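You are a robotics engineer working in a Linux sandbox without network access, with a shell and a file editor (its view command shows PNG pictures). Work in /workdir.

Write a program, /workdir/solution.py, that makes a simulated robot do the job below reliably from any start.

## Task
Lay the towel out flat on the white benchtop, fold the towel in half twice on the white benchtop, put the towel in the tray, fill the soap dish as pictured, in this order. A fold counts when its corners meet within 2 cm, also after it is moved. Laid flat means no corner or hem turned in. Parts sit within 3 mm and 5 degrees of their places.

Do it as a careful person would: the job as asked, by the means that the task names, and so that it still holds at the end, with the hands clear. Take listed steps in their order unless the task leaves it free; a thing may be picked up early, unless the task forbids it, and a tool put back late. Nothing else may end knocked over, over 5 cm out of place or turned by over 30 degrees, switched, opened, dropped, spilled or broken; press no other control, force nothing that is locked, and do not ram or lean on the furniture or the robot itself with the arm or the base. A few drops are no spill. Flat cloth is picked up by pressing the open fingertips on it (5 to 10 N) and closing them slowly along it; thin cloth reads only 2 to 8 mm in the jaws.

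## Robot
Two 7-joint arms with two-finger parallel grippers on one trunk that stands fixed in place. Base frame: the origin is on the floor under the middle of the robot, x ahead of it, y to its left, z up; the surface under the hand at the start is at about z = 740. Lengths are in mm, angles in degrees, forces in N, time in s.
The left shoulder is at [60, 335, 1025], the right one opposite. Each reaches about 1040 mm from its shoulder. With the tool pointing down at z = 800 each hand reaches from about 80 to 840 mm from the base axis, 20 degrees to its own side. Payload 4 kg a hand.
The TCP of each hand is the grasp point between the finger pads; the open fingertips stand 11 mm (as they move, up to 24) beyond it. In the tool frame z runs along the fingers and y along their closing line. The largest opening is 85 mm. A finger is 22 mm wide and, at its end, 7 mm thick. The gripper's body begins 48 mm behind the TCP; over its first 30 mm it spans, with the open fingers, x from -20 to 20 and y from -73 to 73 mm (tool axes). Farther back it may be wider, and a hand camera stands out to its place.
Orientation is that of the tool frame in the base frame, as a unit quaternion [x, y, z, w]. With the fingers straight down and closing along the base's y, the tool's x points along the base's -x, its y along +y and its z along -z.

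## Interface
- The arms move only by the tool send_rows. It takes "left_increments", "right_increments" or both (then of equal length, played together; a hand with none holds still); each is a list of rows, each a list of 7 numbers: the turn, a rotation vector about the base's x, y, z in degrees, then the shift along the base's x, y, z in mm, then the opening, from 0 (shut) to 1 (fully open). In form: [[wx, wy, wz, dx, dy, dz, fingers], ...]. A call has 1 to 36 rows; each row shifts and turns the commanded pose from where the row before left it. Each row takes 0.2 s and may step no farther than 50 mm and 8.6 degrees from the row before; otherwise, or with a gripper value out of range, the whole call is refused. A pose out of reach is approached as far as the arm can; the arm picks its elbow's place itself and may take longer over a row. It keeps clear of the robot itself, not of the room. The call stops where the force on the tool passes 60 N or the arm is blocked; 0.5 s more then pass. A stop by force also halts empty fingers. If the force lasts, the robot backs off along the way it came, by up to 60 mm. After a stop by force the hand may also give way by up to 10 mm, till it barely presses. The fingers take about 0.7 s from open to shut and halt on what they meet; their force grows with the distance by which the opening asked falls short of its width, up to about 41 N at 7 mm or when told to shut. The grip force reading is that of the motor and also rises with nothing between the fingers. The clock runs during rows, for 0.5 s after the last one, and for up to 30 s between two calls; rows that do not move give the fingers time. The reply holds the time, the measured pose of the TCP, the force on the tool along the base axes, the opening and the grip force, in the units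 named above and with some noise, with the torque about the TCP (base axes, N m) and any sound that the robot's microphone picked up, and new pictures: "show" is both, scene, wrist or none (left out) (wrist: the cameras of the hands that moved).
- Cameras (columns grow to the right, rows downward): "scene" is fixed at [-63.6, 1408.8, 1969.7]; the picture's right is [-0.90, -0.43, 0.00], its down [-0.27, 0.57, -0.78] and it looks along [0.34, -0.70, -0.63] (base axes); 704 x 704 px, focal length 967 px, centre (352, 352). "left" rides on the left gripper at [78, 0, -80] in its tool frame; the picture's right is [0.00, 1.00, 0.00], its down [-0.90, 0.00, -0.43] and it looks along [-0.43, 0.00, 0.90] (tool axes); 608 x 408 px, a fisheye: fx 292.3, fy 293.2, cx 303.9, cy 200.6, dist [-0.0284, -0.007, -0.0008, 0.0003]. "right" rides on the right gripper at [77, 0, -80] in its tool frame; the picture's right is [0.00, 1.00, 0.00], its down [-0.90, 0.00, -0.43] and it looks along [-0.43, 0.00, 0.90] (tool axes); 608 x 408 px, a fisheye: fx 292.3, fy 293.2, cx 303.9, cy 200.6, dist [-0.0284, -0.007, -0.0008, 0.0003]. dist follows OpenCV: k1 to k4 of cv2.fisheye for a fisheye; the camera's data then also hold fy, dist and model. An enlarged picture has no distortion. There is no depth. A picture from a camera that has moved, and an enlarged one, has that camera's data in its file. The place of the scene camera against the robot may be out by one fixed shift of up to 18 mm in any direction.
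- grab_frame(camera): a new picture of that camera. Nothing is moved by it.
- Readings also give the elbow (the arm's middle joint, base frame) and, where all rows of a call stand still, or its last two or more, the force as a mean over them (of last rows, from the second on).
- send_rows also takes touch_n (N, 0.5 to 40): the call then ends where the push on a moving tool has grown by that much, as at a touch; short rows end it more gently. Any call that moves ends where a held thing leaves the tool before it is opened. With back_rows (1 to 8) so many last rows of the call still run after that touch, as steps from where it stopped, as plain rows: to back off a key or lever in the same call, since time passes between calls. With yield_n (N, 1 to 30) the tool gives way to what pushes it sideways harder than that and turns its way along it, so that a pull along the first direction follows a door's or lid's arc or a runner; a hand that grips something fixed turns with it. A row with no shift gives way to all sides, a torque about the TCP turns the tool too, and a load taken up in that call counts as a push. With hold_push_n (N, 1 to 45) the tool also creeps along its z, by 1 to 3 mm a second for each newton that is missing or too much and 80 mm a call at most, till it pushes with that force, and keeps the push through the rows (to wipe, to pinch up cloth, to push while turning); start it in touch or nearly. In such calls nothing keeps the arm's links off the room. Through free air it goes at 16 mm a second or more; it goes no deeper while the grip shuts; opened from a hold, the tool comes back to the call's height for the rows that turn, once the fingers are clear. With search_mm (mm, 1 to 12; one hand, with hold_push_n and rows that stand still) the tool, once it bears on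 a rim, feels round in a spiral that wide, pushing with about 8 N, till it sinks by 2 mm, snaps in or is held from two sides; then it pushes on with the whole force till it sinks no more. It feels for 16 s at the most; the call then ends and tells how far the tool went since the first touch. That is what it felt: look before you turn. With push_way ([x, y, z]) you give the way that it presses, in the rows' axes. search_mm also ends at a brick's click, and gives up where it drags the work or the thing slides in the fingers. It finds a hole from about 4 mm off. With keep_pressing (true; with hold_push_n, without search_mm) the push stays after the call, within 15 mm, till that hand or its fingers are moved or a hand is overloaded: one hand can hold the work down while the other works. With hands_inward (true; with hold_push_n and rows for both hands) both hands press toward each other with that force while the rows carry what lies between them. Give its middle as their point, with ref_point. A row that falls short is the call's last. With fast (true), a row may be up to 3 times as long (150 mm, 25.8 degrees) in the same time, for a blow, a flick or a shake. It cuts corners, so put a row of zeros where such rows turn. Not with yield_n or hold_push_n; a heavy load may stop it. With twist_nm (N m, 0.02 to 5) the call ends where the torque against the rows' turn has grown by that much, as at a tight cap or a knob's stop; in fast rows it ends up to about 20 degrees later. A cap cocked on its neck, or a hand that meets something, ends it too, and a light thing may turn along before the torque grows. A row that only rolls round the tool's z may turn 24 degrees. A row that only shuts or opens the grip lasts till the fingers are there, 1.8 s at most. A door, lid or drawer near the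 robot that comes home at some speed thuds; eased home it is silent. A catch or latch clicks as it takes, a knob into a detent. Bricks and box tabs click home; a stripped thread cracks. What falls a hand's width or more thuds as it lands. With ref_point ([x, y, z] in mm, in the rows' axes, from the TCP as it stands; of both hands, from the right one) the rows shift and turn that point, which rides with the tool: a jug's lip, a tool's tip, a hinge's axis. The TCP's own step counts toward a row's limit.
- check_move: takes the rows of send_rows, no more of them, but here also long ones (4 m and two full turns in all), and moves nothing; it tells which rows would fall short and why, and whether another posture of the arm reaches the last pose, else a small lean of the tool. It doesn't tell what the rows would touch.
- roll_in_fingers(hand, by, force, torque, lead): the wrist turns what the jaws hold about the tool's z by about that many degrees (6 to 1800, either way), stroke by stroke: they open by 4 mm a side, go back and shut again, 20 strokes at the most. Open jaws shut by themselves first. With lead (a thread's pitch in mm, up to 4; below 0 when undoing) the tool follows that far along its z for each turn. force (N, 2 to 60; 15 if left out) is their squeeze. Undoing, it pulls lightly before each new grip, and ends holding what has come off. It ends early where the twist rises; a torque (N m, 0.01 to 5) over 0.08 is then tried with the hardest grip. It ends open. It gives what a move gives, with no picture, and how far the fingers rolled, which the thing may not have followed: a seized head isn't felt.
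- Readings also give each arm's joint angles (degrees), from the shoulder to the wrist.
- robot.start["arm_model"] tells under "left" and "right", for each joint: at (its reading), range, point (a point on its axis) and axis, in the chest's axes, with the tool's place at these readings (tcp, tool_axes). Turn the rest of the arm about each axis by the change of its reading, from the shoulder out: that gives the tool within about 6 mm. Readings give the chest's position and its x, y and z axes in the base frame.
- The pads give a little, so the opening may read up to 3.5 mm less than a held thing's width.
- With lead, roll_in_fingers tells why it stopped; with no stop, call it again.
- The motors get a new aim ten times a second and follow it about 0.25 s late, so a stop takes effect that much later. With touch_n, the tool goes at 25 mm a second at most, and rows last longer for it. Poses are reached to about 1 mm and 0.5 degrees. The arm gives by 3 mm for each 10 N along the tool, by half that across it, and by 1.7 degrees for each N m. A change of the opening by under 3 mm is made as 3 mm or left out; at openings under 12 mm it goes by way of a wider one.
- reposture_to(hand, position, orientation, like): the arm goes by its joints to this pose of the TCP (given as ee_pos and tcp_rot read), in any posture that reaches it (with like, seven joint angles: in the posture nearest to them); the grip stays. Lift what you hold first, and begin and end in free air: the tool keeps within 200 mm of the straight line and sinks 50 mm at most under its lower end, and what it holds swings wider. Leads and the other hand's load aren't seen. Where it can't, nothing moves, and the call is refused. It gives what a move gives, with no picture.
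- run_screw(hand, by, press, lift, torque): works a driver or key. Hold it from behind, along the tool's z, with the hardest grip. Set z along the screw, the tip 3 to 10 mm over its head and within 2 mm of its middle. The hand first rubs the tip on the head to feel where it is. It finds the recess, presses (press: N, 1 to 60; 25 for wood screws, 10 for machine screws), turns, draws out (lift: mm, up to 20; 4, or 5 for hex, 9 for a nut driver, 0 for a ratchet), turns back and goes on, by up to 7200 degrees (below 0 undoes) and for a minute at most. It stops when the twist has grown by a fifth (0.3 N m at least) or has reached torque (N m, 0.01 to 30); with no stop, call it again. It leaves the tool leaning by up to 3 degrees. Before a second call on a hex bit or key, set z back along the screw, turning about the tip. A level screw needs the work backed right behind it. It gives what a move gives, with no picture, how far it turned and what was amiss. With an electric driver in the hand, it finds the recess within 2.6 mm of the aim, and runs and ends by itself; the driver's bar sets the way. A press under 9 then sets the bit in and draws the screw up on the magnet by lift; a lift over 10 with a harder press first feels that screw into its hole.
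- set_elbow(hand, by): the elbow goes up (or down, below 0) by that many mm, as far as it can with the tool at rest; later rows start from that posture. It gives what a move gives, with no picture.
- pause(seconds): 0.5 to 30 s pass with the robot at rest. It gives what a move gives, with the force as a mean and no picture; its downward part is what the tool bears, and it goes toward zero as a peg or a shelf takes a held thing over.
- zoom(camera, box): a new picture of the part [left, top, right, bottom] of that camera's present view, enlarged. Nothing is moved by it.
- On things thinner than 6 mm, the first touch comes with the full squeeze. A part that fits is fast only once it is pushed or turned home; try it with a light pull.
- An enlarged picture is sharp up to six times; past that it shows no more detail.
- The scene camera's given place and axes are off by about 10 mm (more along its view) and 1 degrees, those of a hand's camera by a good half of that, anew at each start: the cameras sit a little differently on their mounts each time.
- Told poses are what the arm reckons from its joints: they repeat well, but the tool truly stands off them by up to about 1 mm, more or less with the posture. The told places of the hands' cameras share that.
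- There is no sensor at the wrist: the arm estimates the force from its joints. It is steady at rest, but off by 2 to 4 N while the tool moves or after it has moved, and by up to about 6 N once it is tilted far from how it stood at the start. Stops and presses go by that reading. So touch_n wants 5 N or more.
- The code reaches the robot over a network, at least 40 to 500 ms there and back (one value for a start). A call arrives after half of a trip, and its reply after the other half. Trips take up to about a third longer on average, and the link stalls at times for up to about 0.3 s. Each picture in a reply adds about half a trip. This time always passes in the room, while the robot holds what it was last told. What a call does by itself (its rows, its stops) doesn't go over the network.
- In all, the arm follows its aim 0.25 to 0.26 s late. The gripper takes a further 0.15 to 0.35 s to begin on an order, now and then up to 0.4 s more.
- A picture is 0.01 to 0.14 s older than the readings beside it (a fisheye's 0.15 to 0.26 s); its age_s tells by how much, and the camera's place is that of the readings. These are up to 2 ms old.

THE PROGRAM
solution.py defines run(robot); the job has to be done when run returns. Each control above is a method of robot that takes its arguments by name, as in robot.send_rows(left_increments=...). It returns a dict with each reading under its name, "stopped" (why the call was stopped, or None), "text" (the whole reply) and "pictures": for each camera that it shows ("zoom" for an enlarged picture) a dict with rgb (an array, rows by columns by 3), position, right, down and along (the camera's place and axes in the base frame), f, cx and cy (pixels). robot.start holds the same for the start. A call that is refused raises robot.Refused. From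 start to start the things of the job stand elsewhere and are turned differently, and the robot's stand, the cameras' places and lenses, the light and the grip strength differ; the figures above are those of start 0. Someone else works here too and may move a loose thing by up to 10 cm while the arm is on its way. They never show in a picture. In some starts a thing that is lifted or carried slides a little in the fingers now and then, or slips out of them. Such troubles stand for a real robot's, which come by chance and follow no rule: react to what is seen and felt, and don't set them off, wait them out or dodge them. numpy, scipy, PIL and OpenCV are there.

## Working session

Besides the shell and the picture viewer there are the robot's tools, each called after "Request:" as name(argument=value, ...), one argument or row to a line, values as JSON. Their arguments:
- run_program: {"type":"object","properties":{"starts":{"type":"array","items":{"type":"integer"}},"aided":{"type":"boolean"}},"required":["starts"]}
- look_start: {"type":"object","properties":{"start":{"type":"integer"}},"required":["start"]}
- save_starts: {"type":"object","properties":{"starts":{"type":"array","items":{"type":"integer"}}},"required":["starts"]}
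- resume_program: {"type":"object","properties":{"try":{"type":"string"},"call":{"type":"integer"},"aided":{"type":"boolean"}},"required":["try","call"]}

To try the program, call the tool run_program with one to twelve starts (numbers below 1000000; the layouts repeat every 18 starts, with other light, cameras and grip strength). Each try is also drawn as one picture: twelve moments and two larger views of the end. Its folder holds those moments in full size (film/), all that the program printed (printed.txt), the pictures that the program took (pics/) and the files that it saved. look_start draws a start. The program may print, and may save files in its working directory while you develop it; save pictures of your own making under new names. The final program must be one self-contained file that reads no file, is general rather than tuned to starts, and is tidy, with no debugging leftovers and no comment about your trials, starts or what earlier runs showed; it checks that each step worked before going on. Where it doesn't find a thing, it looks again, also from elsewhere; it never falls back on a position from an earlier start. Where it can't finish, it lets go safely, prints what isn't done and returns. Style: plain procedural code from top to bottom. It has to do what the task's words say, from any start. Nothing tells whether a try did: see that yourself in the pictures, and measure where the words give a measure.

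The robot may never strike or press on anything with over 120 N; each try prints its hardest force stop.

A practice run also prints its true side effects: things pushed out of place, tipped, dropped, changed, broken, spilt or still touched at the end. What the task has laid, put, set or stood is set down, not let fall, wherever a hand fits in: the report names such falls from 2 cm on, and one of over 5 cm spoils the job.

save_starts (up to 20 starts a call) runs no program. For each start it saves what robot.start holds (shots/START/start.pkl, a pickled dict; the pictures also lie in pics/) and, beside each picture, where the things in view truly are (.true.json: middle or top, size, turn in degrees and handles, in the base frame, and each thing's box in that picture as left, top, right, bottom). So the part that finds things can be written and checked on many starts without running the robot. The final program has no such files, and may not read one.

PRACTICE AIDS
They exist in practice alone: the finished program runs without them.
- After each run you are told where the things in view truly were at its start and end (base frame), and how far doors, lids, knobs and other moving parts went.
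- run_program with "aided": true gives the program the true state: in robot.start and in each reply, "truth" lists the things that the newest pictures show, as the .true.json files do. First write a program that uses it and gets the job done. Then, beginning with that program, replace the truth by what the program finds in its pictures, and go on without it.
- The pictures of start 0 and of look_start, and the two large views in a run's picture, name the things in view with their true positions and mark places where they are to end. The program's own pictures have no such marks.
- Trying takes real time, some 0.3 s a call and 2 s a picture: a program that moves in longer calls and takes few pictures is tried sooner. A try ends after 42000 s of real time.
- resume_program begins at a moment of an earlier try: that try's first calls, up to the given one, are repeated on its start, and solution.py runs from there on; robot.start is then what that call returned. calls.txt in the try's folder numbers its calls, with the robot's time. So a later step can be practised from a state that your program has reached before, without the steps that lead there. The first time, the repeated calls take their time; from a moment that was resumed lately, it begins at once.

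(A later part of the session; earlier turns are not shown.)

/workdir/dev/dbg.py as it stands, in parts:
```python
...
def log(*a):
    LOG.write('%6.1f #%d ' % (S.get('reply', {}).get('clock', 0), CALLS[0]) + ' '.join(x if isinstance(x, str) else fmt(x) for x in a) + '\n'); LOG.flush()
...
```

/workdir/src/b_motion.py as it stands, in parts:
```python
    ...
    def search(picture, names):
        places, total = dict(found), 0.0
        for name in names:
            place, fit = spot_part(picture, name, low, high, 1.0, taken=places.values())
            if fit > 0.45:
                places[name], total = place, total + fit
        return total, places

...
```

Request:
run_program(
  starts=[18,19,20,24,27,29,33,38,41,42,44,46],
  aided=true,
)

```text
start 18: the program ran to its end; ended at 677 s after 278 calls; force stops 0; side effects: none; picture: runs/055_start18/film.png
truly, at the start (base frame, mm): towel middle [573.0, 41.0, 762.0], its own corners [[672.0, 36.0, 743.0], [551.0, -56.0, 743.0], [566.0, -57.0, 761.0], [598.0, 165.0, 743.0]], 28% lying open; white benchtop top [750.0, 60.0, 740.0], turned -90.0 degrees; wash tray top [683.0, 357.0, 746.0], turned -68.0 degrees; soap dish middle [700.0, -226.0, 765.0], turned -168.0 degrees; drain grid middle [556.0, -166.0, 746.0], turned -150.0 degrees; loofah pad middle [593.0, -311.0, 745.0], turned -32.0 degrees; round soap middle [602.0, -409.0, 748.0], turned -165.0 degrees; dish lid middle [429.0, -406.0, 754.0], turned 177.0 degrees; turmeric carton middle [500.0, -615.0, 749.0], turned -82.0 degrees; peel carton middle [600.0, -610.0, 749.0], turned -100.0 degrees; rosewater carton middle [690.0, -615.0, 749.0], turned -86.0 degrees
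truly, at the end (base frame, mm): towel middle [479.0, 15.0, 752.0], its own corners [[527.0, -99.0, 746.0], [529.0, -97.0, 754.0], [541.0, -71.0, 761.0], [537.0, -85.0, 743.0]], 27% lying open; white benchtop top [750.0, 60.0, 740.0], turned -90.0 degrees; wash tray top [683.0, 357.0, 746.0], turned -68.0 degrees; soap dish middle [683.0, -422.0, 765.0], turned -168.0 degrees; drain grid middle [643.0, -358.0, 746.0], turned -150.0 degrees; loofah pad middle [524.0, -367.0, 745.0], turned -31.0 degrees; round soap middle [602.0, -409.0, 748.0], turned -165.0 degrees; dish lid middle [429.0, -406.0, 754.0], turned 177.0 degrees; turmeric carton middle [500.0, -615.0, 749.0], turned -82.0 degrees; gift box left front ear middle [490.0, -745.0, 741.0], turned to -0.0 degrees (shut 90.0, open 0.0); peel carton middle [600.0, -610.0, 749.0], turned -100.0 degrees
truly, parts that move: gift box left front ear turns from 90 (shut) to 0 (open) degrees: -0 at the start, -0 to -0 on the way, -0 at the end; gift box left side turns from 90 (shut) to 0 (open) degrees: -0 at the start, -0 to -0 on the way, -0 at the end; gift box left back ear turns from 90 (shut) to 0 (open) degrees: 0 at the start, 0 to 0 on the way, 0 at the end; gift box front wall turns from 90 (shut) to 0 (open) degrees: -0 at the start, -0 to -0 on the way, -0 at the end; gift box wall top turns from 90 (shut) to 0 (open) degrees: -0 at the start, -0 to -0 on the way, -0 at the end; gift box left lid wing turns from 90 (shut) to 0 (open) degrees: 0 at the start, 0 to 0 on the way, 0 at the end
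Stopped: done. Not in place: towel, grid, loofah, soap, lid.

start 19: the program ran to its end; ended at 563 s after 255 calls; force stops 0; side effects: none; picture: runs/055_start19/film.png
truly, at the start (base frame, mm): towel middle [638.0, -118.0, 762.0], its own corners [[730.0, -81.0, 743.0], [652.0, -208.0, 743.0], [657.0, -240.0, 783.0], [617.0, 3.0, 743.0]], 29% lying open; white benchtop top [800.0, -90.0, 740.0], turned -90.0 degrees; wash tray top [644.0, 235.0, 746.0], turned -102.0 degrees; soap dish middle [564.0, -445.0, 765.0], turned 85.0 degrees; drain grid middle [585.0, -558.0, 746.0], turned 167.0 degrees; loofah pad middle [475.0, -479.0, 745.0], turned 103.0 degrees; round soap middle [538.0, -302.0, 748.0], turned -24.0 degrees; dish lid middle [702.0, -426.0, 754.0], turned -110.0 degrees; tray middle [644.0, 235.0, 754.0], turned -102.0 degrees
truly, at the end (base frame, mm): towel middle [522.0, -96.0, 754.0], its own corners [[634.0, -119.0, 759.0], [552.0, -138.0, 742.0], [614.0, -149.0, 743.0], [631.0, -129.0, 752.0]], 26% lying open; white benchtop top [800.0, -90.0, 740.0], turned -90.0 degrees; wash tray top [644.0, 235.0, 746.0], turned -102.0 degrees; soap dish middle [701.0, -539.0, 765.0], turned 85.0 degrees; drain grid middle [585.0, -558.0, 746.0], turned 167.0 degrees; loofah pad middle [475.0, -479.0, 745.0], turned 103.0 degrees; round soap middle [485.0, -572.0, 748.0], turned -24.0 degrees; dish lid middle [630.0, -469.0, 754.0], turned -110.0 degrees; turmeric carton middle [550.0, -765.0, 749.0], turned -82.0 degrees
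truly, parts that move: gift box left back ear turns from 90 (shut) to 0 (open) degrees: 0 at the start, 0 to 0 on the way, 0 at the end; gift box left side turns from 90 (shut) to 0 (open) degrees: -0 at the start, -0 to -0 on the way, -0 at the end; gift box left lid wing turns from 90 (shut) to 0 (open) degrees: 0 at the start, 0 to 0 on the way, 0 at the end; gift box left front ear turns from 90 (shut) to 0 (open) degrees: -0 at the start, -0 to -0 on the way, -0 at the end; gift box inner wall turns from 90 (shut) to 0 (open) degrees: 0 at the start, 0 to 0 on the way, 0 at the end; gift box wall top turns from 90 (shut) to 0 (open) degrees: -0 at the start, -0 to -0 on the way, -0 at the end
Stopped: done. Not in place: towel, grid, loofah, soap, lid.

start 20: the program ran to its end; ended at 535 s after 265 calls; force stops 0; side effects: none; picture: runs/055_start20/film.png
truly, at the start (base frame, mm): towel middle [572.0, -6.0, 761.0], its own corners [[667.0, 21.0, 743.0], [579.0, -104.0, 743.0], [599.0, -100.0, 763.0], [563.0, 114.0, 743.0]], 28% lying open; white benchtop top [700.0, -40.0, 740.0], turned -90.0 degrees; wash tray top [537.0, 276.0, 746.0], turned -67.0 degrees; soap dish middle [557.0, -476.0, 765.0], turned -8.0 degrees; drain grid middle [571.0, -345.0, 746.0], turned -15.0 degrees; loofah pad middle [706.0, -421.0, 745.0], turned 107.0 degrees; round soap middle [469.0, -370.0, 748.0], turned -76.0 degrees; dish lid middle [672.0, -212.0, 754.0], turned -82.0 degrees; tray middle [537.0, 276.0, 754.0], turned -67.0 degrees; peel carton middle [550.0, -710.0, 749.0], turned -100.0 degrees; turmeric carton middle [450.0, -715.0, 749.0], turned -82.0 degrees; rosewater carton middle [640.0, -715.0, 749.0], turned -86.0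 degrees; soap leaflet middle [928.0, -286.0, 873.0], turned -92.0 degrees
truly, at the end (base frame, mm): towel middle [430.0, -58.0, 756.0], its own corners [[464.0, -175.0, 755.0], [388.0, -89.0, 743.0], [452.0, -188.0, 743.0], [456.0, -182.0, 748.0]], 26% lying open; white benchtop top [700.0, -40.0, 740.0], turned -90.0 degrees; wash tray top [537.0, 276.0, 746.0], turned -67.0 degrees; soap dish middle [557.0, -476.0, 765.0], turned -8.0 degrees; drain grid middle [420.0, -442.0, 746.0], turned -15.0 degrees; loofah pad middle [467.0, -523.0, 745.0], turned 108.0 degrees; round soap middle [371.0, -522.0, 748.0], turned -76.0 degrees; dish lid middle [635.0, -523.0, 754.0], turned -85.0 degrees; turmeric carton middle [450.0, -715.0, 749.0], turned -82.0 degrees; peel carton middle [550.0, -710.0, 749.0], turned -100.0 degrees
truly, parts that move: gift box left back ear turns from 90 (shut) to 0 (open) degrees: 0 at the start, 0 to 0 on the way, 0 at the end; gift box left lid wing turns from 90 (shut) to 0 (open) degrees: 0 at the start, 0 to 0 on the way, 0 at the end; gift box left side turns from 90 (shut) to 0 (open) degrees: -0 at the start, -0 to -0 on the way, -0 at the end; gift box left front ear turns from 90 (shut) to 0 (open) degrees: -0 at the start, -0 to -0 on the way, -0 at the end; gift box inner wall turns from 90 (shut) to 0 (open) degrees: 0 at the start, 0 to 0 on the way, 0 at the end; gift box back wall turns from 90 (shut) to 0 (open) degrees: -0 at the start, -0 to -0 on the way, -0 at the end
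Stopped: done. Not in place: towel, grid, loofah, soap, lid.

start 24: the program ran to its end; ended at 702 s after 279 calls; force stops 0; side effects: none; picture: runs/055_start24/film.png
truly, at the start (base frame, mm): towel middle [628.0, 61.0, 761.0], its own corners [[719.0, 104.0, 743.0], [655.0, -36.0, 743.0], [632.0, -87.0, 785.0], [596.0, 184.0, 743.0]], 32% lying open; white benchtop top [750.0, 10.0, 740.0], turned -90.0 degrees; wash tray top [618.0, 335.0, 746.0], turned -121.0 degrees; soap dish middle [649.0, -324.0, 765.0], turned 170.0 degrees; drain grid middle [617.0, -443.0, 746.0], turned 100.0 degrees; loofah pad middle [568.0, -223.0, 745.0], turned 173.0 degrees; round soap middle [499.0, -304.0, 748.0], turned 53.0 degrees; dish lid middle [769.0, -369.0, 754.0], turned 18.0 degrees; tray middle [618.0, 335.0, 754.0], turned -121.0 degrees
truly, at the end (base frame, mm): towel middle [478.0, -19.0, 753.0], its own corners [[547.0, -87.0, 766.0], [555.0, -132.0, 743.0], [543.0, -130.0, 749.0], [540.0, -103.0, 761.0]], 27% lying open; white benchtop top [750.0, 10.0, 740.0], turned -90.0 degrees; wash tray top [618.0, 335.0, 746.0], turned -121.0 degrees; soap dish middle [426.0, -464.0, 765.0], turned 170.0 degrees; drain grid middle [617.0, -443.0, 746.0], turned 100.0 degrees; loofah pad middle [682.0, -471.0, 745.0], turned 172.0 degrees; round soap middle [683.0, -393.0, 748.0], turned 53.0 degrees; dish lid middle [522.0, -432.0, 754.0], turned 18.0 degrees; turmeric carton middle [500.0, -665.0, 749.0], turned -82.0 degrees; gift box left front ear middle [490.0, -795.0, 741.0], turned to -0.0 degrees (shut 90.0, open 0.0); peel carton middle [600.0, -660.0, 749.0], turned -100.0 degrees
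truly, parts that move: gift box left front ear turns from 90 (shut) to 0 (open) degrees: -0 at the start, -0 to -0 on the way, -0 at the end; gift box left side turns from 90 (shut) to 0 (open) degrees: -0 at the start, -0 to -0 on the way, -0 at the end; gift box left back ear turns from 90 (shut) to 0 (open) degrees: 0 at the start, 0 to 0 on the way, 0 at the end; gift box inner wall turns from 90 (shut) to 0 (open) degrees: 0 at the start, 0 to 0 on the way, 0 at the end; gift box wall top turns from 90 (shut) to 0 (open) degrees: -0 at the start, -0 to -0 on the way, -0 at the end; gift box left lid wing turns from 90 (shut) to 0 (open) degrees: 0 at the start, 0 to 0 on the way, 0 at the end
Stopped: done. Not in place: towel, grid, loofah, soap, lid.

start 27: the program ran to its end; ended at 773 s after 352 calls; force stops 0; side effects: none; picture: runs/055_start27/film.png
truly, at the start (base frame, mm): towel middle [532.0, 141.0, 761.0], its own corners [[627.0, 171.0, 743.0], [537.0, 48.0, 743.0], [541.0, 39.0, 777.0], [523.0, 261.0, 743.0]], 28% lying open; white benchtop top [750.0, 110.0, 740.0], turned -90.0 degrees; wash tray top [634.0, 455.0, 746.0], turned -117.0 degrees; soap dish middle [430.0, -136.0, 765.0], turned 78.0 degrees; drain grid middle [479.0, -2.0, 746.0], turned 132.0 degrees; loofah pad middle [734.0, -177.0, 745.0], turned -62.0 degrees; round soap middle [481.0, -236.0, 748.0], turned 29.0 degrees; dish lid middle [599.0, -231.0, 754.0], turned 110.0 degrees; tray middle [634.0, 455.0, 754.0], turned -117.0 degrees
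truly, at the end (base frame, mm): towel middle [484.0, 94.0, 752.0], its own corners [[536.0, -20.0, 743.0], [549.0, 20.0, 765.0], [535.0, -2.0, 755.0], [537.0, -23.0, 751.0]], 27% lying open; white benchtop top [750.0, 110.0, 740.0], turned -90.0 degrees; wash tray top [634.0, 455.0, 746.0], turned -117.0 degrees; soap dish middle [427.0, -372.0, 765.0], turned 78.0 degrees; drain grid middle [555.0, -308.0, 746.0], turned 132.0 degrees; loofah pad middle [491.0, -309.0, 745.0], turned -62.0 degrees; round soap middle [532.0, -372.0, 748.0], turned 30.0 degrees; dish lid middle [620.0, -342.0, 754.0], turned 109.0 degrees; turmeric carton middle [500.0, -565.0, 749.0], turned -82.0 degrees; gift box left front ear middle [490.0, -695.0, 741.0], turned to -0.0 degrees (shut 90.0, open 0.0); gift box inner wall middle [437.0, -800.0, 741.0], turned to 0.0 degrees (shut 90.0, open 0.0); gift box wall top middle [464.0, -800.0, 741.0], turned to -0.0 degrees (shut 90.0, open 0.0); peel carton middle [600.0, -560.0, 749.0], turned -100.0 degrees; gift box front wall middle [492.0, -800.0, 741.0], turned to -0.0 degrees (shut 90.0, open 0.0)
truly, parts that move: gift box left front ear turns from 90 (shut) to 0 (open) degrees: -0 at the start, -0 to -0 on the way, -0 at the end; gift box left side turns from 90 (shut) to 0 (open) degrees: -0 at the start, -0 to -0 on the way, -0 at the end; gift box left back ear turns from 90 (shut) to 0 (open) degrees: 0 at the start, 0 to 0 on the way, 0 at the end; gift box inner wall turns from 90 (shut) to 0 (open) degrees: 0 at the start, 0 to 0 on the way, 0 at the end; gift box front wall turns from 90 (shut) to 0 (open) degrees: -0 at the start, -0 to -0 on the way, -0 at the end; gift box left lid wing turns from 90 (shut) to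 0 (open) degrees: 0 at the start, 0 to 0 on the way, 0 at the end; gift box wall top turns from 90 (shut) to 0 (open) degrees: -0 at the start, -0 to -0 on the way, -0 at the end
Stopped: done. Not in place: towel, grid, loofah, soap, lid.

start 29: the program ran to its end; ended at 599 s after 275 calls; force stops 0; side effects: none; picture: runs/055_start29/film.png
truly, at the start (base frame, mm): towel middle [555.0, 72.0, 761.0], its own corners [[643.0, 117.0, 743.0], [581.0, -25.0, 743.0], [592.0, -16.0, 764.0], [519.0, 190.0, 743.0]], 28% lying open; white benchtop top [700.0, 60.0, 740.0], turned -90.0 degrees; wash tray top [580.0, 362.0, 746.0], turned -74.0 degrees; soap dish middle [647.0, -149.0, 765.0], turned -49.0 degrees; drain grid middle [446.0, -382.0, 746.0], turned 83.0 degrees; loofah pad middle [646.0, -265.0, 745.0], turned -111.0 degrees; round soap middle [506.0, -307.0, 748.0], turned 96.0 degrees; dish lid middle [531.0, -204.0, 754.0], turned -37.0 degrees; tray middle [580.0, 362.0, 754.0], turned -74.0 degrees; turmeric carton middle [450.0, -615.0, 749.0], turned -82.0 degrees; peel carton middle [550.0, -610.0, 749.0], turned -100.0 degrees
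truly, at the end (base frame, mm): towel middle [430.0, 26.0, 752.0], its own corners [[461.0, -85.0, 759.0], [474.0, -79.0, 743.0], [446.0, -91.0, 743.0], [457.0, -89.0, 750.0]], 28% lying open; white benchtop top [700.0, 60.0, 740.0], turned -90.0 degrees; wash tray top [580.0, 362.0, 746.0], turned -74.0 degrees; soap dish middle [630.0, -421.0, 765.0], turned -44.0 degrees; drain grid middle [446.0, -382.0, 746.0], turned 83.0 degrees; loofah pad middle [367.0, -422.0, 745.0], turned -110.0 degrees; round soap middle [543.0, -374.0, 748.0], turned 97.0 degrees; dish lid middle [375.0, -351.0, 754.0], turned -37.0 degrees; turmeric carton middle [450.0, -615.0, 749.0], turned -82.0 degrees; gift box left front ear middle [440.0, -745.0, 741.0], turned to -0.0 degrees (shut 90.0, open 0.0); peel carton middle [550.0, -610.0, 749.0], turned -100.0 degrees; gift box left side middle [540.0, -744.0, 741.0], turned to -0.0 degrees (shut 90.0, open 0.0); gift box inner wall middle [387.0, -850.0, 741.0], turned to 0.0 degrees (shut 90.0, open 0.0)
truly, parts that move: gift box left front ear turns from 90 (shut) to 0 (open) degrees: -0 at the start, -0 to -0 on the way, -0 at the end; gift box left side turns from 90 (shut) to 0 (open) degrees: -0 at the start, -0 to -0 on the way, -0 at the end; gift box left back ear turns from 90 (shut) to 0 (open) degrees: 0 at the start, 0 to 0 on the way, 0 at the end; gift box left lid wing turns from 90 (shut) to 0 (open) degrees: 0 at the start, 0 to 0 on the way, 0 at the end; gift box front wall turns from 90 (shut) to 0 (open) degrees: -0 at the start, -0 to -0 on the way, -0 at the end; gift box inner wall turns from 90 (shut) to 0 (open) degrees: 0 at the start, 0 to 0 on the way, 0 at the end; gift box wall top turns from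 90 (shut) to 0 (open) degrees: -0 at the start, -0 to -0 on the way, -0 at the end
Stopped: done. Not in place: towel, grid, loofah, soap, lid.

start 33: the program ran to its end; ended at 531 s after 251 calls; force stops 0; side effects: none; picture: runs/055_start33/film.png
truly, at the start (base frame, mm): towel middle [554.0, 134.0, 761.0], its own corners [[653.0, 124.0, 743.0], [526.0, 45.0, 743.0], [516.0, 17.0, 783.0], [592.0, 250.0, 744.0]], 29% lying open; white benchtop top [700.0, 110.0, 740.0], turned -90.0 degrees; wash tray top [516.0, 447.0, 746.0], turned -73.0 degrees; soap dish middle [429.0, -36.0, 765.0], turned -179.0 degrees; drain grid middle [559.0, -90.0, 746.0], turned -152.0 degrees; loofah pad middle [473.0, -346.0, 745.0], turned 175.0 degrees; round soap middle [388.0, -227.0, 748.0], turned 175.0 degrees; dish lid middle [573.0, -288.0, 754.0], turned 75.0 degrees; tray middle [516.0, 447.0, 754.0], turned -73.0 degrees; peel carton middle [550.0, -560.0, 749.0], turned -100.0 degrees; soap leaflet middle [887.0, -129.0, 873.0], turned -74.0 degrees; turmeric carton middle [450.0, -565.0, 749.0], turned -82.0 degrees
truly, at the end (base frame, mm): towel middle [428.0, 129.0, 761.0], its own corners [[484.0, 36.0, 756.0], [376.0, 140.0, 743.0], [496.0, 23.0, 743.0], [477.0, 29.0, 751.0]], 21% lying open; white benchtop top [700.0, 110.0, 740.0], turned -90.0 degrees; wash tray top [516.0, 448.0, 746.0], turned -73.0 degrees; soap dish middle [379.0, -375.0, 765.0], turned -180.0 degrees; drain grid middle [531.0, -304.0, 746.0], turned -152.0 degrees; loofah pad middle [473.0, -346.0, 745.0], turned 175.0 degrees; round soap middle [635.0, -304.0, 748.0], turned 174.0 degrees; dish lid middle [570.0, -376.0, 754.0], turned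 75.0 degrees; turmeric carton middle [450.0, -565.0, 749.0], turned -82.0 degrees; gift box left front ear middle [440.0, -695.0, 741.0], turned to -0.0 degrees (shut 90.0, open 0.0); peel carton middle [550.0, -560.0, 749.0], turned -100.0 degrees; tray middle [516.0, 448.0, 754.0], turned -73.0 degrees; gift box inner wall middle [387.0, -800.0, 741.0], turned to 0.0 degrees (shut 90.0, open 0.0); gift box wall top middle [414.0, -800.0, 741.0], turned to -0.0 degrees (shut 90.0, open 0.0); gift box left side middle [540.0, -694.0, 741.0], turned to -0.0 degrees (shut 90.0, open 0.0); gift box front wall middle [442.0, -800.0, 741.0], turned to -0.0 degrees (shut 90.0, open 0.0)
truly, parts that move: gift box left front ear turns from 90 (shut) to 0 (open) degrees: -0 at the start, -0 to -0 on the way, -0 at the end; gift box left side turns from 90 (shut) to 0 (open) degrees: -0 at the start, -0 to -0 on the way, -0 at the end; gift box left back ear turns from 90 (shut) to 0 (open) degrees: 0 at the start, 0 to 0 on the way, 0 at the end; gift box left lid wing turns from 90 (shut) to 0 (open) degrees: 0 at the start, 0 to 0 on the way, 0 at the end; gift box inner wall turns from 90 (shut) to 0 (open) degrees: 0 at the start, 0 to 0 on the way, 0 at the end; gift box wall top turns from 90 (shut) to 0 (open) degrees: -0 at the start, -0 to -0 on the way, -0 at the end; gift box front wall turns from 90 (shut) to 0 (open) degrees: -0 at the start, -0 to -0 on the way, -0 at the end
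Stopped: done. Not in place: towel, grid, loofah, soap, lid.

start 38: the program ran to its end; ended at 510 s after 222 calls; force stops 0; side effects: none; picture: runs/055_start38/film.png
truly, at the start (base frame, mm): towel middle [572.0, -5.0, 761.0], its own corners [[667.0, 21.0, 743.0], [579.0, -103.0, 743.0], [599.0, -100.0, 763.0], [563.0, 114.0, 743.0]], 28% lying open; white benchtop top [700.0, -40.0, 740.0], turned -90.0 degrees; wash tray top [537.0, 276.0, 746.0], turned -67.0 degrees; soap dish middle [557.0, -475.0, 765.0], turned -8.0 degrees; drain grid middle [571.0, -345.0, 746.0], turned -15.0 degrees; loofah pad middle [707.0, -421.0, 745.0], turned 107.0 degrees; round soap middle [469.0, -370.0, 748.0], turned -76.0 degrees; dish lid middle [672.0, -212.0, 754.0], turned -82.0 degrees; tray middle [537.0, 276.0, 754.0], turned -67.0 degrees; peel carton middle [550.0, -710.0, 749.0], turned -100.0 degrees; turmeric carton middle [450.0, -715.0, 749.0], turned -82.0 degrees
truly, at the end (base frame, mm): towel middle [393.0, -73.0, 755.0], its own corners [[482.0, -146.0, 745.0], [392.0, 70.0, 788.0], [351.0, -85.0, 743.0], [489.0, -262.0, 748.0]], 31% lying open; white benchtop top [700.0, -40.0, 740.0], turned -90.0 degrees; wash tray top [537.0, 276.0, 746.0], turned -67.0 degrees; soap dish middle [557.0, -475.0, 765.0], turned -8.0 degrees; drain grid middle [418.0, -440.0, 746.0], turned -15.0 degrees; loofah pad middle [464.0, -519.0, 745.0], turned 108.0 degrees; round soap middle [369.0, -520.0, 748.0], turned -76.0 degrees; dish lid middle [632.0, -519.0, 754.0], turned -82.0 degrees; turmeric carton middle [450.0, -715.0, 749.0], turned -82.0 degrees; peel carton middle [550.0, -710.0, 749.0], turned -100.0 degrees
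truly, parts that move: gift box left front ear turns from 90 (shut) to 0 (open) degrees: -0 at the start, -0 to -0 on the way, -0 at the end; gift box left back ear turns from 90 (shut) to 0 (open) degrees: 0 at the start, 0 to 0 on the way, 0 at the end; gift box left lid wing turns from 90 (shut) to 0 (open) degrees: 0 at the start, 0 to 0 on the way, 0 at the end; gift box left side turns from 90 (shut) to 0 (open) degrees: -0 at the start, -0 to -0 on the way, -0 at the end; gift box front wall turns from 90 (shut) to 0 (open) degrees: -0 at the start, -0 to -0 on the way, -0 at the end; gift box inner wall turns from 90 (shut) to 0 (open) degrees: 0 at the start, 0 to 0 on the way, 0 at the end; gift box wall top turns from 90 (shut) to 0 (open) degrees: -0 at the start, -0 to -0 on the way, -0 at the end
Stopped: time. Not in place: towel, grid, loofah, soap, lid.

start 41: the program ran to its end; ended at 544 s after 251 calls; force stops 0; side effects: none; picture: runs/055_start41/film.png
truly, at the start (base frame, mm): towel middle [444.0, 3.0, 761.0], its own corners [[529.0, 51.0, 743.0], [480.0, -93.0, 743.0], [486.0, -85.0, 765.0], [405.0, 118.0, 743.0]], 28% lying open; white benchtop top [600.0, -40.0, 740.0], turned -90.0 degrees; wash tray top [413.0, 274.0, 746.0], turned -105.0 degrees; soap dish middle [549.0, -282.0, 765.0], turned 89.0 degrees; drain grid middle [359.0, -417.0, 746.0], turned 43.0 degrees; loofah pad middle [379.0, -518.0, 745.0], turned 179.0 degrees; round soap middle [430.0, -201.0, 748.0], turned -87.0 degrees; dish lid middle [588.0, -427.0, 754.0], turned 133.0 degrees; peel carton middle [450.0, -710.0, 749.0], turned -100.0 degrees; rosewater carton middle [540.0, -715.0, 749.0], turned -86.0 degrees; turmeric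 carton middle [350.0, -715.0, 749.0], turned -82.0 degrees; soap leaflet middle [785.0, -239.0, 873.0], turned -83.0 degrees; tray middle [413.0, 274.0, 754.0], turned -105.0 degrees
truly, at the end (base frame, mm): towel middle [329.0, -59.0, 753.0], its own corners [[382.0, -150.0, 762.0], [400.0, -159.0, 743.0], [374.0, -177.0, 743.0], [382.0, -158.0, 755.0]], 29% lying open; white benchtop top [600.0, -40.0, 740.0], turned -90.0 degrees; wash tray top [413.0, 274.0, 746.0], turned -105.0 degrees; soap dish middle [282.0, -522.0, 765.0], turned 89.0 degrees; drain grid middle [514.0, -521.0, 746.0], turned 43.0 degrees; loofah pad middle [379.0, -518.0, 745.0], turned 179.0 degrees; round soap middle [440.0, -450.0, 748.0], turned -87.0 degrees; dish lid middle [588.0, -427.0, 754.0], turned 133.0 degrees; turmeric carton middle [350.0, -715.0, 749.0], turned -82.0 degrees; peel carton middle [450.0, -710.0, 749.0], turned -100.0 degrees; cooler shelf middle [495.0, 755.0, 756.0], turned -90.0 degrees; shelf rest middle [495.0, 755.0, 746.0], turned -90.0 degrees; rosewater carton middle [540.0, -715.0, 749.0], turned -86.0 degrees; funnel middle [450.0, 835.0, 755.0], turned -90.0 degrees; gift box left front ear middle [340.0, -845.0, 741.0], turned to -0.0 degrees (shut 90.0, open 0.0)
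truly, parts that move: gift box left front ear turns from 90 (shut) to 0 (open) degrees: -0 at the start, -0 to -0 on the way, -0 at the end; gift box left side turns from 90 (shut) to 0 (open) degrees: -0 at the start, -0 to -0 on the way, -0 at the end; gift box left back ear turns from 90 (shut) to 0 (open) degrees: 0 at the start, 0 to 0 on the way, 0 at the end; gift box left lid wing turns from 90 (shut) to 0 (open) degrees: 0 at the start, 0 to 0 on the way, 0 at the end
Stopped: done. Not in place: towel, grid, loofah, soap, lid.

start 42: the program ran to its end; ended at 893 s after 341 calls; force stops 0; side effects: none; picture: runs/055_start42/film.png
truly, at the start (base frame, mm): towel middle [628.0, 61.0, 761.0], its own corners [[719.0, 104.0, 743.0], [655.0, -36.0, 743.0], [632.0, -87.0, 785.0], [596.0, 184.0, 743.0]], 32% lying open; white benchtop top [750.0, 10.0, 740.0], turned -90.0 degrees; wash tray top [618.0, 335.0, 746.0], turned -121.0 degrees; soap dish middle [649.0, -324.0, 765.0], turned 170.0 degrees; drain grid middle [617.0, -443.0, 746.0], turned 100.0 degrees; loofah pad middle [568.0, -223.0, 745.0], turned 173.0 degrees; round soap middle [499.0, -304.0, 748.0], turned 53.0 degrees; dish lid middle [769.0, -369.0, 754.0], turned 18.0 degrees; tray middle [618.0, 335.0, 754.0], turned -121.0 degrees
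truly, at the end (base frame, mm): towel middle [477.0, -18.0, 752.0], its own corners [[529.0, -121.0, 760.0], [538.0, -109.0, 743.0], [526.0, -128.0, 745.0], [527.0, -127.0, 753.0]], 27% lying open; white benchtop top [750.0, 10.0, 740.0], turned -90.0 degrees; wash tray top [618.0, 335.0, 746.0], turned -121.0 degrees; soap dish middle [420.0, -471.0, 765.0], turned 170.0 degrees; drain grid middle [617.0, -443.0, 746.0], turned 100.0 degrees; loofah pad middle [684.0, -393.0, 745.0], turned 172.0 degrees; round soap middle [475.0, -392.0, 748.0], turned 53.0 degrees; dish lid middle [525.0, -472.0, 754.0], turned 18.0 degrees; turmeric carton middle [500.0, -665.0, 749.0], turned -82.0 degrees; gift box left front ear middle [490.0, -795.0, 741.0], turned to -0.0 degrees (shut 90.0, open 0.0); peel carton middle [600.0, -660.0, 749.0], turned -100.0 degrees
truly, parts that move: gift box left front ear turns from 90 (shut) to 0 (open) degrees: -0 at the start, -0 to -0 on the way, -0 at the end; gift box left side turns from 90 (shut) to 0 (open) degrees: -0 at the start, -0 to -0 on the way, -0 at the end; gift box left back ear turns from 90 (shut) to 0 (open) degrees: 0 at the start, 0 to 0 on the way, 0 at the end; gift box inner wall turns from 90 (shut) to 0 (open) degrees: 0 at the start, 0 to 0 on the way, 0 at the end; gift box wall top turns from 90 (shut) to 0 (open) degrees: -0 at the start, -0 to -0 on the way, -0 at the end; gift box left lid wing turns from 90 (shut) to 0 (open) degrees: 0 at the start, 0 to 0 on the way, 0 at the end; gift box front wall turns from 90 (shut) to 0 (open) degrees: -0 at the start, -0 to -0 on the way, -0 at the end
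Stopped: done. Not in place: towel, grid, loofah, soap, lid.

start 44: the program ran to its end; ended at 505 s after 251 calls; force stops 0; side effects: none; picture: runs/055_start44/film.png
truly, at the start (base frame, mm): towel middle [627.0, 94.0, 761.0], its own corners [[710.0, 154.0, 743.0], [662.0, 17.0, 743.0], [657.0, -52.0, 781.0], [583.0, 203.0, 743.0]], 32% lying open; white benchtop top [750.0, 60.0, 740.0], turned -90.0 degrees; wash tray top [628.0, 330.0, 746.0], turned -97.0 degrees; soap dish middle [550.0, -206.0, 765.0], turned -164.0 degrees; drain grid middle [468.0, -414.0, 746.0], turned 75.0 degrees; loofah pad middle [721.0, -208.0, 745.0], turned 13.0 degrees; round soap middle [518.0, -314.0, 748.0], turned 60.0 degrees; dish lid middle [656.0, -347.0, 754.0], turned -44.0 degrees; tray middle [628.0, 330.0, 754.0], turned -97.0 degrees
truly, at the end (base frame, mm): towel middle [484.0, 12.0, 752.0], its own corners [[543.0, -86.0, 743.0], [544.0, -74.0, 763.0], [532.0, -95.0, 753.0], [546.0, -98.0, 747.0]], 27% lying open; white benchtop top [750.0, 60.0, 740.0], turned -90.0 degrees; wash tray top [628.0, 330.0, 746.0], turned -97.0 degrees; soap dish middle [570.0, -423.0, 765.0], turned -164.0 degrees; drain grid middle [468.0, -414.0, 746.0], turned 75.0 degrees; loofah pad middle [418.0, -358.0, 745.0], turned 13.0 degrees; round soap middle [619.0, -359.0, 748.0], turned 60.0 degrees; dish lid middle [674.0, -422.0, 754.0], turned -44.0 degrees; turmeric carton middle [500.0, -615.0, 749.0], turned -82.0 degrees; gift box left front ear middle [490.0, -744.0, 741.0], turned to -0.0 degrees (shut 90.0, open 0.0); peel carton middle [600.0, -610.0, 749.0], turned -100.0 degrees
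truly, parts that move: gift box left front ear turns from 90 (shut) to 0 (open) degrees: -0 at the start, -0 to -0 on the way, -0 at the end; gift box left side turns from 90 (shut) to 0 (open) degrees: -0 at the start, -0 to -0 on the way, -0 at the end; gift box left back ear turns from 90 (shut) to 0 (open) degrees: 0 at the start, 0 to 0 on the way, 0 at the end; gift box left lid wing turns from 90 (shut) to 0 (open) degrees: 0 at the start, 0 to 0 on the way, 0 at the end
Stopped: done. Not in place: towel, grid, loofah, soap, lid.

start 46: the program ran to its end; ended at 606 s after 295 calls; force stops 0; side effects: none; picture: runs/055_start46/film.png
truly, at the start (base frame, mm): towel middle [585.0, 63.0, 761.0], its own corners [[670.0, 107.0, 743.0], [614.0, -34.0, 743.0], [626.0, -21.0, 761.0], [547.0, 180.0, 743.0]], 28% lying open; white benchtop top [700.0, 60.0, 740.0], turned -90.0 degrees; wash tray top [538.0, 322.0, 746.0], turned -91.0 degrees; soap dish middle [629.0, -161.0, 765.0], turned -116.0 degrees; drain grid middle [469.0, -232.0, 746.0], turned 113.0 degrees; loofah pad middle [572.0, -299.0, 745.0], turned 134.0 degrees; round soap middle [486.0, -338.0, 748.0], turned -64.0 degrees; dish lid middle [412.0, -87.0, 754.0], turned -180.0 degrees; tray middle [538.0, 322.0, 754.0], turned -91.0 degrees
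truly, at the end (base frame, mm): towel middle [436.0, 26.0, 752.0], its own corners [[504.0, -81.0, 748.0], [492.0, -69.0, 755.0], [503.0, -49.0, 760.0], [527.0, -66.0, 744.0]], 30% lying open; white benchtop top [700.0, 60.0, 740.0], turned -90.0 degrees; wash tray top [538.0, 322.0, 746.0], turned -91.0 degrees; soap dish middle [627.0, -421.0, 765.0], turned -112.0 degrees; drain grid middle [394.0, -421.0, 746.0], turned 113.0 degrees; loofah pad middle [554.0, -349.0, 745.0], turned 127.0 degrees; round soap middle [490.0, -422.0, 748.0], turned -64.0 degrees; dish lid middle [442.0, -349.0, 754.0], turned 180.0 degrees; turmeric carton middle [450.0, -615.0, 749.0], turned -82.0 degrees; gift box left front ear middle [440.0, -745.0, 741.0], turned to -0.0 degrees (shut 90.0, open 0.0); peel carton middle [550.0, -610.0, 749.0], turned -100.0 degrees; gift box left side middle [540.0, -744.0, 741.0], turned to -0.0 degrees (shut 90.0, open 0.0); gift box inner wall middle [387.0, -850.0, 741.0], turned to 0.0 degrees (shut 90.0, open 0.0); gift box wall top middle [414.0, -850.0, 741.0], turned to -0.0 degrees (shut 90.0, open 0.0)
truly, parts that move: gift box left front ear turns from 90 (shut) to 0 (open) degrees: -0 at the start, -0 to -0 on the way, -0 at the end; gift box left side turns from 90 (shut) to 0 (open) degrees: -0 at the start, -0 to -0 on the way, -0 at the end; gift box left lid wing turns from 90 (shut) to 0 (open) degrees: 0 at the start, 0 to 0 on the way, 0 at the end; gift box back wall turns from 90 (shut) to 0 (open) degrees: -0 at the start, -0 to -0 on the way, -0 at the end; gift box lid turns from 90 (shut) to 0 (open) degrees: 0 at the start, 0 to 0 on the way, 0 at the end; gift box front wall turns from 90 (shut) to 0 (open)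 degrees: -0 at the start, -0 to -0 on the way, -0 at the end; gift box inner wall turns from 90 (shut) to 0 (open) degrees: 0 at the start, 0 to 0 on the way, 0 at the end; gift box wall top turns from 90 (shut) to 0 (open) degrees: -0 at the start, -0 to -0 on the way, -0 at the end
Stopped: done. Not in place: towel, grid, loofah, soap, lid.
```

```bash
cd /workdir; cat > dev/exp3.py <<'EOF'
import glob,re,sys,numpy as np,collections
R=collections.defaultdict(list)
sp=lambda q:max(np.linalg.norm(a[:2]-b[:2]) for a in q for b in q)
for f in sorted(glob.glob('runs/%s*/log.txt'%sys.argv[1])):
    L=[l for l in open(f).read().split('\n') if ' EXP ' in l]; order=None; n=0
    for i,l in enumerate(L):
        if 'EXP scooped' not in l: continue
        try:
            C=lambda l:np.array(eval(re.search(r'(\(\(.*?\)\))',l).group(1)),float)
            p=C(L[i-1]); q=C(L[i+5])
        except Exception as e: print(f,'cut'); continue
        if order is None: order=np.argsort(p[:,2])
        d=int(l.split()[4]); w=[float(l.split()[-1])]+[float(L[i+k].split()[-1]) for k in (1,2,3,4)]
        u=C(L[i+3]); tip=eval(L[i+3].split()[-2]); z=u[order,2]-740-tip[2]
        rel=lambda c:(c[order,:2]-c[order[1],:2])*[1,-1]
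        dl=(rel(q)-rel(p))
        print(f[9:16],n,d,'w',w,'z',z.round(),'before',rel(p)[[0,2,3]].round().astype(int).tolist(),'delta',dl[[0,2,3]].round().astype(int).tolist(),'%.0f->%.0f'%(sp(p),sp(q)))
        R[d].append(np.r_[dl[[0,2,3]].ravel(),z[0],w[2],n]); n+=1
for d in sorted(R):
    a=np.array(R[d]); print(d,len(a),'median',np.median(a,0).round(1),'sd',a.std(0).round(1))
EOF
python dev/exp3.py 055; python dev/story.py 055 | grep -A6 start38 | cut -c1-400
```

```text
start18 0 76 w [14.0, 12.8, 12.8, 12.8, 12.8] z [12. 17. 20. 45.] before [[-3, -1], [-6, 13], [-11, 1]] delta [[7, -8], [6, -10], [13, -10]] 14->13
start18 1 70 w [16.4, 14.8, 14.8, 14.8, 14.8] z [13. 18. 24. 45.] before [[4, -9], [0, 3], [2, -9]] delta [[3, -7], [0, -3], [5, -9]] 13->19
start18 2 76 w [15.9, 14.8, 14.8, 14.8, 14.8] z [15. 13. 24. 49.] before [[7, -16], [0, 0], [7, -18]] delta [[5, 1], [2, -3], [5, -6]] 19->27
start18 3 64 w [14.4, 13.2, 13.2, 12.8, 12.8] z [13. 15. 29. 33.] before [[12, -15], [2, -3], [12, -24]] delta [[2, 1], [0, 0], [2, -5]] 27->32
start18 4 48 w [9.6, 8.4, 8.4, 8.4, 8.4] z [ 9. 18. 36. 14.] before [[14, -14], [2, -3], [14, -29]] delta [[-4, 0], [0, 1], [0, 1]] 32->31
start19 0 70 w [14.8, 14.1, 14.1, 13.7, 13.7] z [-30.   1.  14.  46.] before [[-2, 1], [-1, 1], [-4, -4]] delta [[2, 4], [8, -5], [12, -2]] 6->14
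start19 1 76 w [16.7, 16.0, 16.0, 15.6, 15.6] z [-20.  -5.   5.  30.] before [[0, 5], [7, -4], [8, -6]] delta [[-1, 3], [2, 0], [2, 0]] 14->18
start19 2 64 w [15.6, 14.8, 14.8, 14.4, 14.4] z [-3.  0. 15. 28.] before [[-1, 8], [9, -4], [10, -6]] delta [[5, -4], [2, -8], [3, -13]] 18->25
start19 3 76 w [16.0, 14.8, 14.4, 14.4, 14.4] z [-1.  4. 16. 25.] before [[4, 4], [11, -12], [13, -19]] delta [[9, -5], [-3, -5], [-1, -11]] 25->32
start19 4 48 w [12.3, 10.8, 10.4, 10.4, 10.4] z [-12.  -1.  10.  10.] before [[13, -1], [8, -17], [12, -30]] delta [[-75, -10], [9, -3], [8, 0]] 32->84
start20 0 76 w [18.8, 15.2, 15.2, 15.2, 15.2] z [ 1. 16. 25. 35.] before [[1, -3], [-7, 3], [-4, -5]] delta [[13, -10], [7, -9], [7, -7]] 10->19
start20 1 64 w [14.4, 12.8, 12.8, 12.8, 12.8] z [ 8. 11. 26. 45.] before [[14, -13], [0, -6], [3, -12]] delta [[2, -2], [0, 1], [0, 0]] 19->22
start20 2 70 w [17.2, 12.8, 12.8, 12.4, 12.4] z [ 5.  4. 19. 54.] before [[16, -15], [0, -5], [3, -12]] delta [[3, -2], [0, 0], [1, 2]] 22->25
start20 3 76 w [15.9, 14.8, 14.8, 14.4, 14.4] z [17. 15. 32. 59.] before [[19, -17], [0, -5], [4, -10]] delta [[4, 3], [2, -1], [2, -1]] 25->27
start20 4 48 w [10.4, 9.2, 9.2, 8.8, 9.2] z [-171.   16.   33.   30.] before [[23, -14], [2, -6], [6, -11]] delta [[-87, -85], [2, 0], [6, -2]] 27->118
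start24 0 76 w [19.4, 17.6, 17.6, 17.3, 17.3] z [-2. 15. 23. 31.] before [[-1, 2], [-2, 2], [1, -4]] delta [[8, -1], [7, -15], [8, -13]] 7->19
start24 1 70 w [15.5, 13.3, 13.3, 13.3, 13.3] z [ 7. 17. 27. 44.] before [[7, 1], [5, -13], [9, -17]] delta [[13, -5], [4, 0], [3, -2]] 19->22
start24 2 76 w [15.5, 13.3, 13.3, 13.3, 13.3] z [ 5. 22. 54. 53.] before [[20, -4], [9, -13], [12, -19]] delta [[-24, 7], [-7, -4], [-5, -5]] 22->29
start24 3 64 w [13.7, 11.9, 11.9, 11.9, 11.9] z [ 6. 34. 35. 28.] before [[-4, 3], [2, -17], [7, -24]] delta [[19, -3], [-2, -8], [-2, -13]] 29->38
start24 4 48 w [14.8, 13.3, 13.3, 13.0, 13.0] z [ 9. 19. 11.  4.] before [[15, 0], [0, -25], [5, -37]] delta [[-3, 2], [-3, -2], [-1, -6]] 38->46
start27 0 76 w [16.8, 14.8, 14.8, 14.4, 14.4] z [-3. 23. 28. 45.] before [[-3, 2], [-4, 6], [-4, -6]] delta [[1, -6], [7, -10], [11, -16]] 12->23
start27 1 70 w [14.8, 14.0, 14.0, 13.6, 13.6] z [ 5. 24. 32. 41.] before [[-2, -4], [3, -4], [7, -22]] delta [[5, 0], [-4, -1], [-3, -1]] 23->23
start27 2 76 w [17.6, 16.8, 16.8, 16.8, 16.8] z [ 3. 15. 29. 46.] before [[3, -4], [-1, -5], [4, -23]] delta [[5, -3], [-1, -6], [1, -8]] 23->31
start27 3 64 w [16.4, 14.4, 14.4, 14.4, 14.4] z [13. 23. 51. 33.] before [[8, -7], [-2, -11], [5, -31]] delta [[-4, 1], [0, -5], [3, -7]] 31->39
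start27 4 48 w [14.0, 12.0, 12.0, 12.0, 11.6] z [18. 36. 32. 14.] before [[4, -6], [-2, -16], [8, -38]] delta [[-5, 3], [0, -5], [4, -5]] 39->45
start29 0 76 w [15.2, 13.3, 13.3, 12.9, 12.9] z [-7. 18. 28. 38.] before [[3, -3], [-3, 7], [-5, 1]] delta [[7, -8], [9, -12], [12, -11]] 12->15
start29 1 64 w [16.0, 13.7, 13.7, 13.3, 13.3] z [ 6.  5. 19. 50.] before [[10, -11], [6, -5], [7, -10]] delta [[5, -1], [1, 1], [1, 2]] 15->19
start29 2 70 w [17.5, 12.5, 12.5, 12.5, 12.5] z [ 7.  5. 21. 54.] before [[15, -12], [7, -4], [8, -8]] delta [[4, 2], [2, 1], [3, 2]] 19->21
start29 3 76 w [16.3, 15.6, 15.6, 15.6, 15.6] z [14. 12. 28. 45.] before [[19, -10], [9, -3], [11, -6]] delta [[3, 1], [2, 0], [3, 0]] 21->24
start29 4 48 w [9.9, 8.7, 8.7, 8.7, 8.7] z [ 5. 16. 36. 32.] before [[22, -9], [11, -3], [14, -6]] delta [[6, -3], [0, 1], [1, 0]] 24->30
start33 0 76 w [19.7, 16.0, 16.0, 14.3, 14.3] z [-2.  8. 19. 27.] before [[-6, 6], [-7, 3], [-12, 3]] delta [[13, -8], [7, -12], [12, -14]] 12->11
start33 1 70 w [16.7, 14.3, 14.3, 13.9, 13.9] z [ 8. 16. 50. 47.] before [[7, -2], [0, -9], [0, -11]] delta [[11, -1], [0, 1], [3, -1]] 11->19
start33 2 76 w [18.0, 16.0, 15.6, 15.6, 15.6] z [10. 20. 41. 55.] before [[18, -3], [0, -8], [3, -12]] delta [[0, 1], [-6, -3], [-3, -9]] 19->26
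start33 3 64 w [14.3, 13.6, 13.6, 13.3, 13.3] z [13. 17. 39. 32.] before [[18, -2], [-6, -11], [0, -21]] delta [[1, -1], [-9, -4], [-6, -7]] 26->36
start33 4 48 w [8.2, 7.1, 7.1, 6.8, 7.1] z [-206.   17.   15.   13.] before [[19, -3], [-15, -15], [-6, -28]] delta [[-139, -114], [-4, 9], [-6, 15]] 36->168
start41 0 76 w [18.9, 17.2, 17.2, 16.8, 16.8] z [ 4. 21. 26. 39.] before [[-5, 5], [-6, 0], [-7, 1]] delta [[13, -22], [7, -6], [8, -7]] 7->19
start41 1 64 w [18.9, 15.6, 15.6, 15.2, 15.2] z [-1.  7. 32. 49.] before [[8, -17], [1, -6], [1, -6]] delta [[2, 0], [1, -2], [1, -4]] 19->20
start41 2 70 w [19.2, 16.8, 16.8, 16.8, 16.4] z [-1. 12. 32. 50.] before [[10, -17], [2, -8], [2, -10]] delta [[5, 0], [4, -3], [3, -3]] 20->23
start41 3 76 w [16.4, 14.8, 14.4, 14.4, 14.4] z [ 4.  7. 34. 53.] before [[15, -17], [6, -11], [5, -13]] delta [[8, 1], [4, -8], [6, -11]] 23->28
start41 4 48 w [10.8, 9.6, 9.6, 9.6, 9.6] z [ 3. 10. 21. 21.] before [[23, -16], [10, -19], [11, -24]] delta [[3, -2], [-2, 0], [-3, -3]] 28->32
start42 0 76 w [16.0, 14.4, 14.4, 14.4, 14.4] z [ 5. 11. 17. 30.] before [[-5, -1], [-14, 11], [-9, -1]] delta [[7, -13], [5, -10], [2, -3]] 18->19
start42 1 70 w [17.6, 16.4, 16.0, 16.0, 16.0] z [ 5.  7. 19. 40.] before [[2, -14], [-9, 1], [-7, -4]] delta [[5, -2], [6, -4], [7, -6]] 19->17
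start42 2 76 w [18.5, 17.2, 17.2, 17.2, 16.8] z [ 6.  8. 20. 39.] before [[7, -16], [-3, -3], [0, -10]] delta [[1, 1], [2, -1], [3, 0]] 17->17
start42 3 64 w [21.2, 14.4, 14.4, 13.7, 13.7] z [ 6.  8. 21. 43.] before [[8, -15], [-1, -4], [3, -10]] delta [[2, 0], [-1, 2], [-1, 3]] 17->18
start42 4 48 w [13.7, 10.0, 10.0, 9.6, 9.6] z [-5. 15. 34. 33.] before [[10, -15], [-2, -2], [2, -7]] delta [[2, -4], [3, 1], [1, 0]] 18->22
start44 0 76 w [15.7, 14.3, 14.3, 14.0, 14.0] z [-8. 24. 24. 55.] before [[-11, 4], [-8, 9], [-5, -3]] delta [[14, -6], [-1, -5], [1, -5]] 12->13
start44 1 64 w [13.5, 12.7, 12.7, 12.7, 12.7] z [15. 23. 35. 48.] before [[3, -2], [-9, 4], [-4, -8]] delta [[-1, -7], [-3, -6], [-3, -9]] 13->18
start44 2 70 w [14.3, 13.2, 13.2, 13.2, 13.2] z [ 1. 15. 21. 50.] before [[2, -9], [-12, -2], [-7, -17]] delta [[4, -4], [-2, 1], [0, -2]] 18->23
start44 3 76 w [15.9, 14.3, 14.3, 14.0, 14.0] z [ 6. 12. 23. 56.] before [[6, -13], [-14, -1], [-7, -19]] delta [[-1, 0], [-2, -2], [1, -5]] 23->25
start44 4 48 w [11.1, 10.0, 10.0, 10.0, 10.0] z [ 1. 16. 40. 21.] before [[5, -13], [-16, -3], [-6, -24]] delta [[-8, 1], [2, 0], [4, 0]] 25->24
start46 0 70 w [14.7, 13.1, 13.1, 13.1, 13.1] z [-4. 18. 24. 48.] before [[-3, 1], [-10, 2], [-1, -7]] delta [[10, -5], [1, -5], [3, -7]] 13->16
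start46 1 76 w [16.3, 14.7, 14.7, 14.7, 14.7] z [ 7. 18. 26. 50.] before [[7, -4], [-9, -3], [2, -14]] delta [[2, 2], [-4, -1], [-1, -11]] 16->25
start46 2 64 w [13.1, 12.0, 12.0, 12.0, 12.0] z [13. 20. 47. 32.] before [[9, -2], [-13, -4], [1, -25]] delta [[2, -2], [0, -4], [-3, -1]] 25->26
start46 3 48 w [9.7, 8.7, 8.7, 8.5, 8.5] z [12. 19. 32. 19.] before [[11, -4], [-13, -8], [-2, -26]] delta [[12, -11], [1, -4], [1, -6]] 26->35
48 11 median [-4.  -3.   0.   0.   1.   0.   3.   9.6  4. ] sd [47.4 38.1  3.3  3.5  3.8  5.5 75.2  1.6  0.3]
64 11 median [ 2.  -1.   0.  -4.   0.  -5.   8.  13.6  2. ] sd [5.5 2.3 2.9 3.5 2.7 5.3 5.7 1.1 0.9]
70 11 median [ 5. -2.  1. -1.  3. -2.  5. 14.  1.] sd [ 3.5  3.1  3.4  2.3  3.7  3.3 10.9  1.3  0.7]
76 21 median [ 5.  -1.   2.  -5.   3.  -7.   4.  14.8  1. ] sd [7.9 6.5 4.6 4.4 5.  4.7 8.4 1.3 1.2]
055_start38 m m m m v0(0.28) U v1(0.32) v2(0.49) v3(0.46) S v4(0.60) U v5(0.42) v6(0.40) S v7(0.85) S !!right hand does not hold towel; v8(0.28) U v9(0.30) v10(0.39) v11(0.30) v12(0.31)
055_start41 m !!fingers met something beside dish; m m m v0(0.28) U v1(0.52) v2(0.49) S v3(0.97) 
   F1 v4[164x405 f0.86 3,-15,z17 3,5,z18] slide v5[158x403 f0.91 2,-16,z17 3,5,z18] F2 v6[157x203 f0.94 MAX8 -3,3,z30 -1,4,z14 5,5,z9] v7(0.25) slide v8[159x201 f0.94 MAX7 -2,4,z30 -1,5,z14 5,5,z9] v9(0.25) v10(0.26) v11(0.26) v12(0.26) v13(0.26) v14(0.29)
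055_start42 m m m m v0(0.32) U v1(0.38) v2(0.54) v3(0.51) v4(0.51) S v5(0.99) S !!left hand does not hold towel; v6(0.23) U v7(0.40) v8(0.45) S v9(0.94) S v10(0.99) 
   F1 v11[152x410 f0.96 -1,-9,z19 4,0,z15] slide v12[154x407 f0.95 -2,-9,z18 4,-1,z15] F2 v13[165x207 f0.92 MAX18 -4,0,z29 -9,-13,z14 5,-1,z10] v14(0.27) slide v15[164x204 f0.91 MAX17 -4,0,z29 -9,-12,z14 5,-1,z10] v16(0.26) v17(0.26) v18(0.26) v19(0.26) v20(0.26) v21(0.27)
055_start44 m m m m v0(0.32) U v1(0.39) v2(0.45) S v3(0.99) 
   F1 v4[161x408 f0.88 -1,-7,z18 9,4,z20] slide v5[155x403 f0.93 -2,-7,z17 9,3,z20] F2 v6[161x205 f0.93 MAX11 7,6,z30 3,-5,z15 11,3,z11] v7(0.25) slide v8[160x207 f0.92 MAX12 6,7,z30 3,-5,z15 11,4,z11] v9(0.25) v10(0.26) v11(0.26) v12(0.27) v13(0.27) v14(0.27)
```

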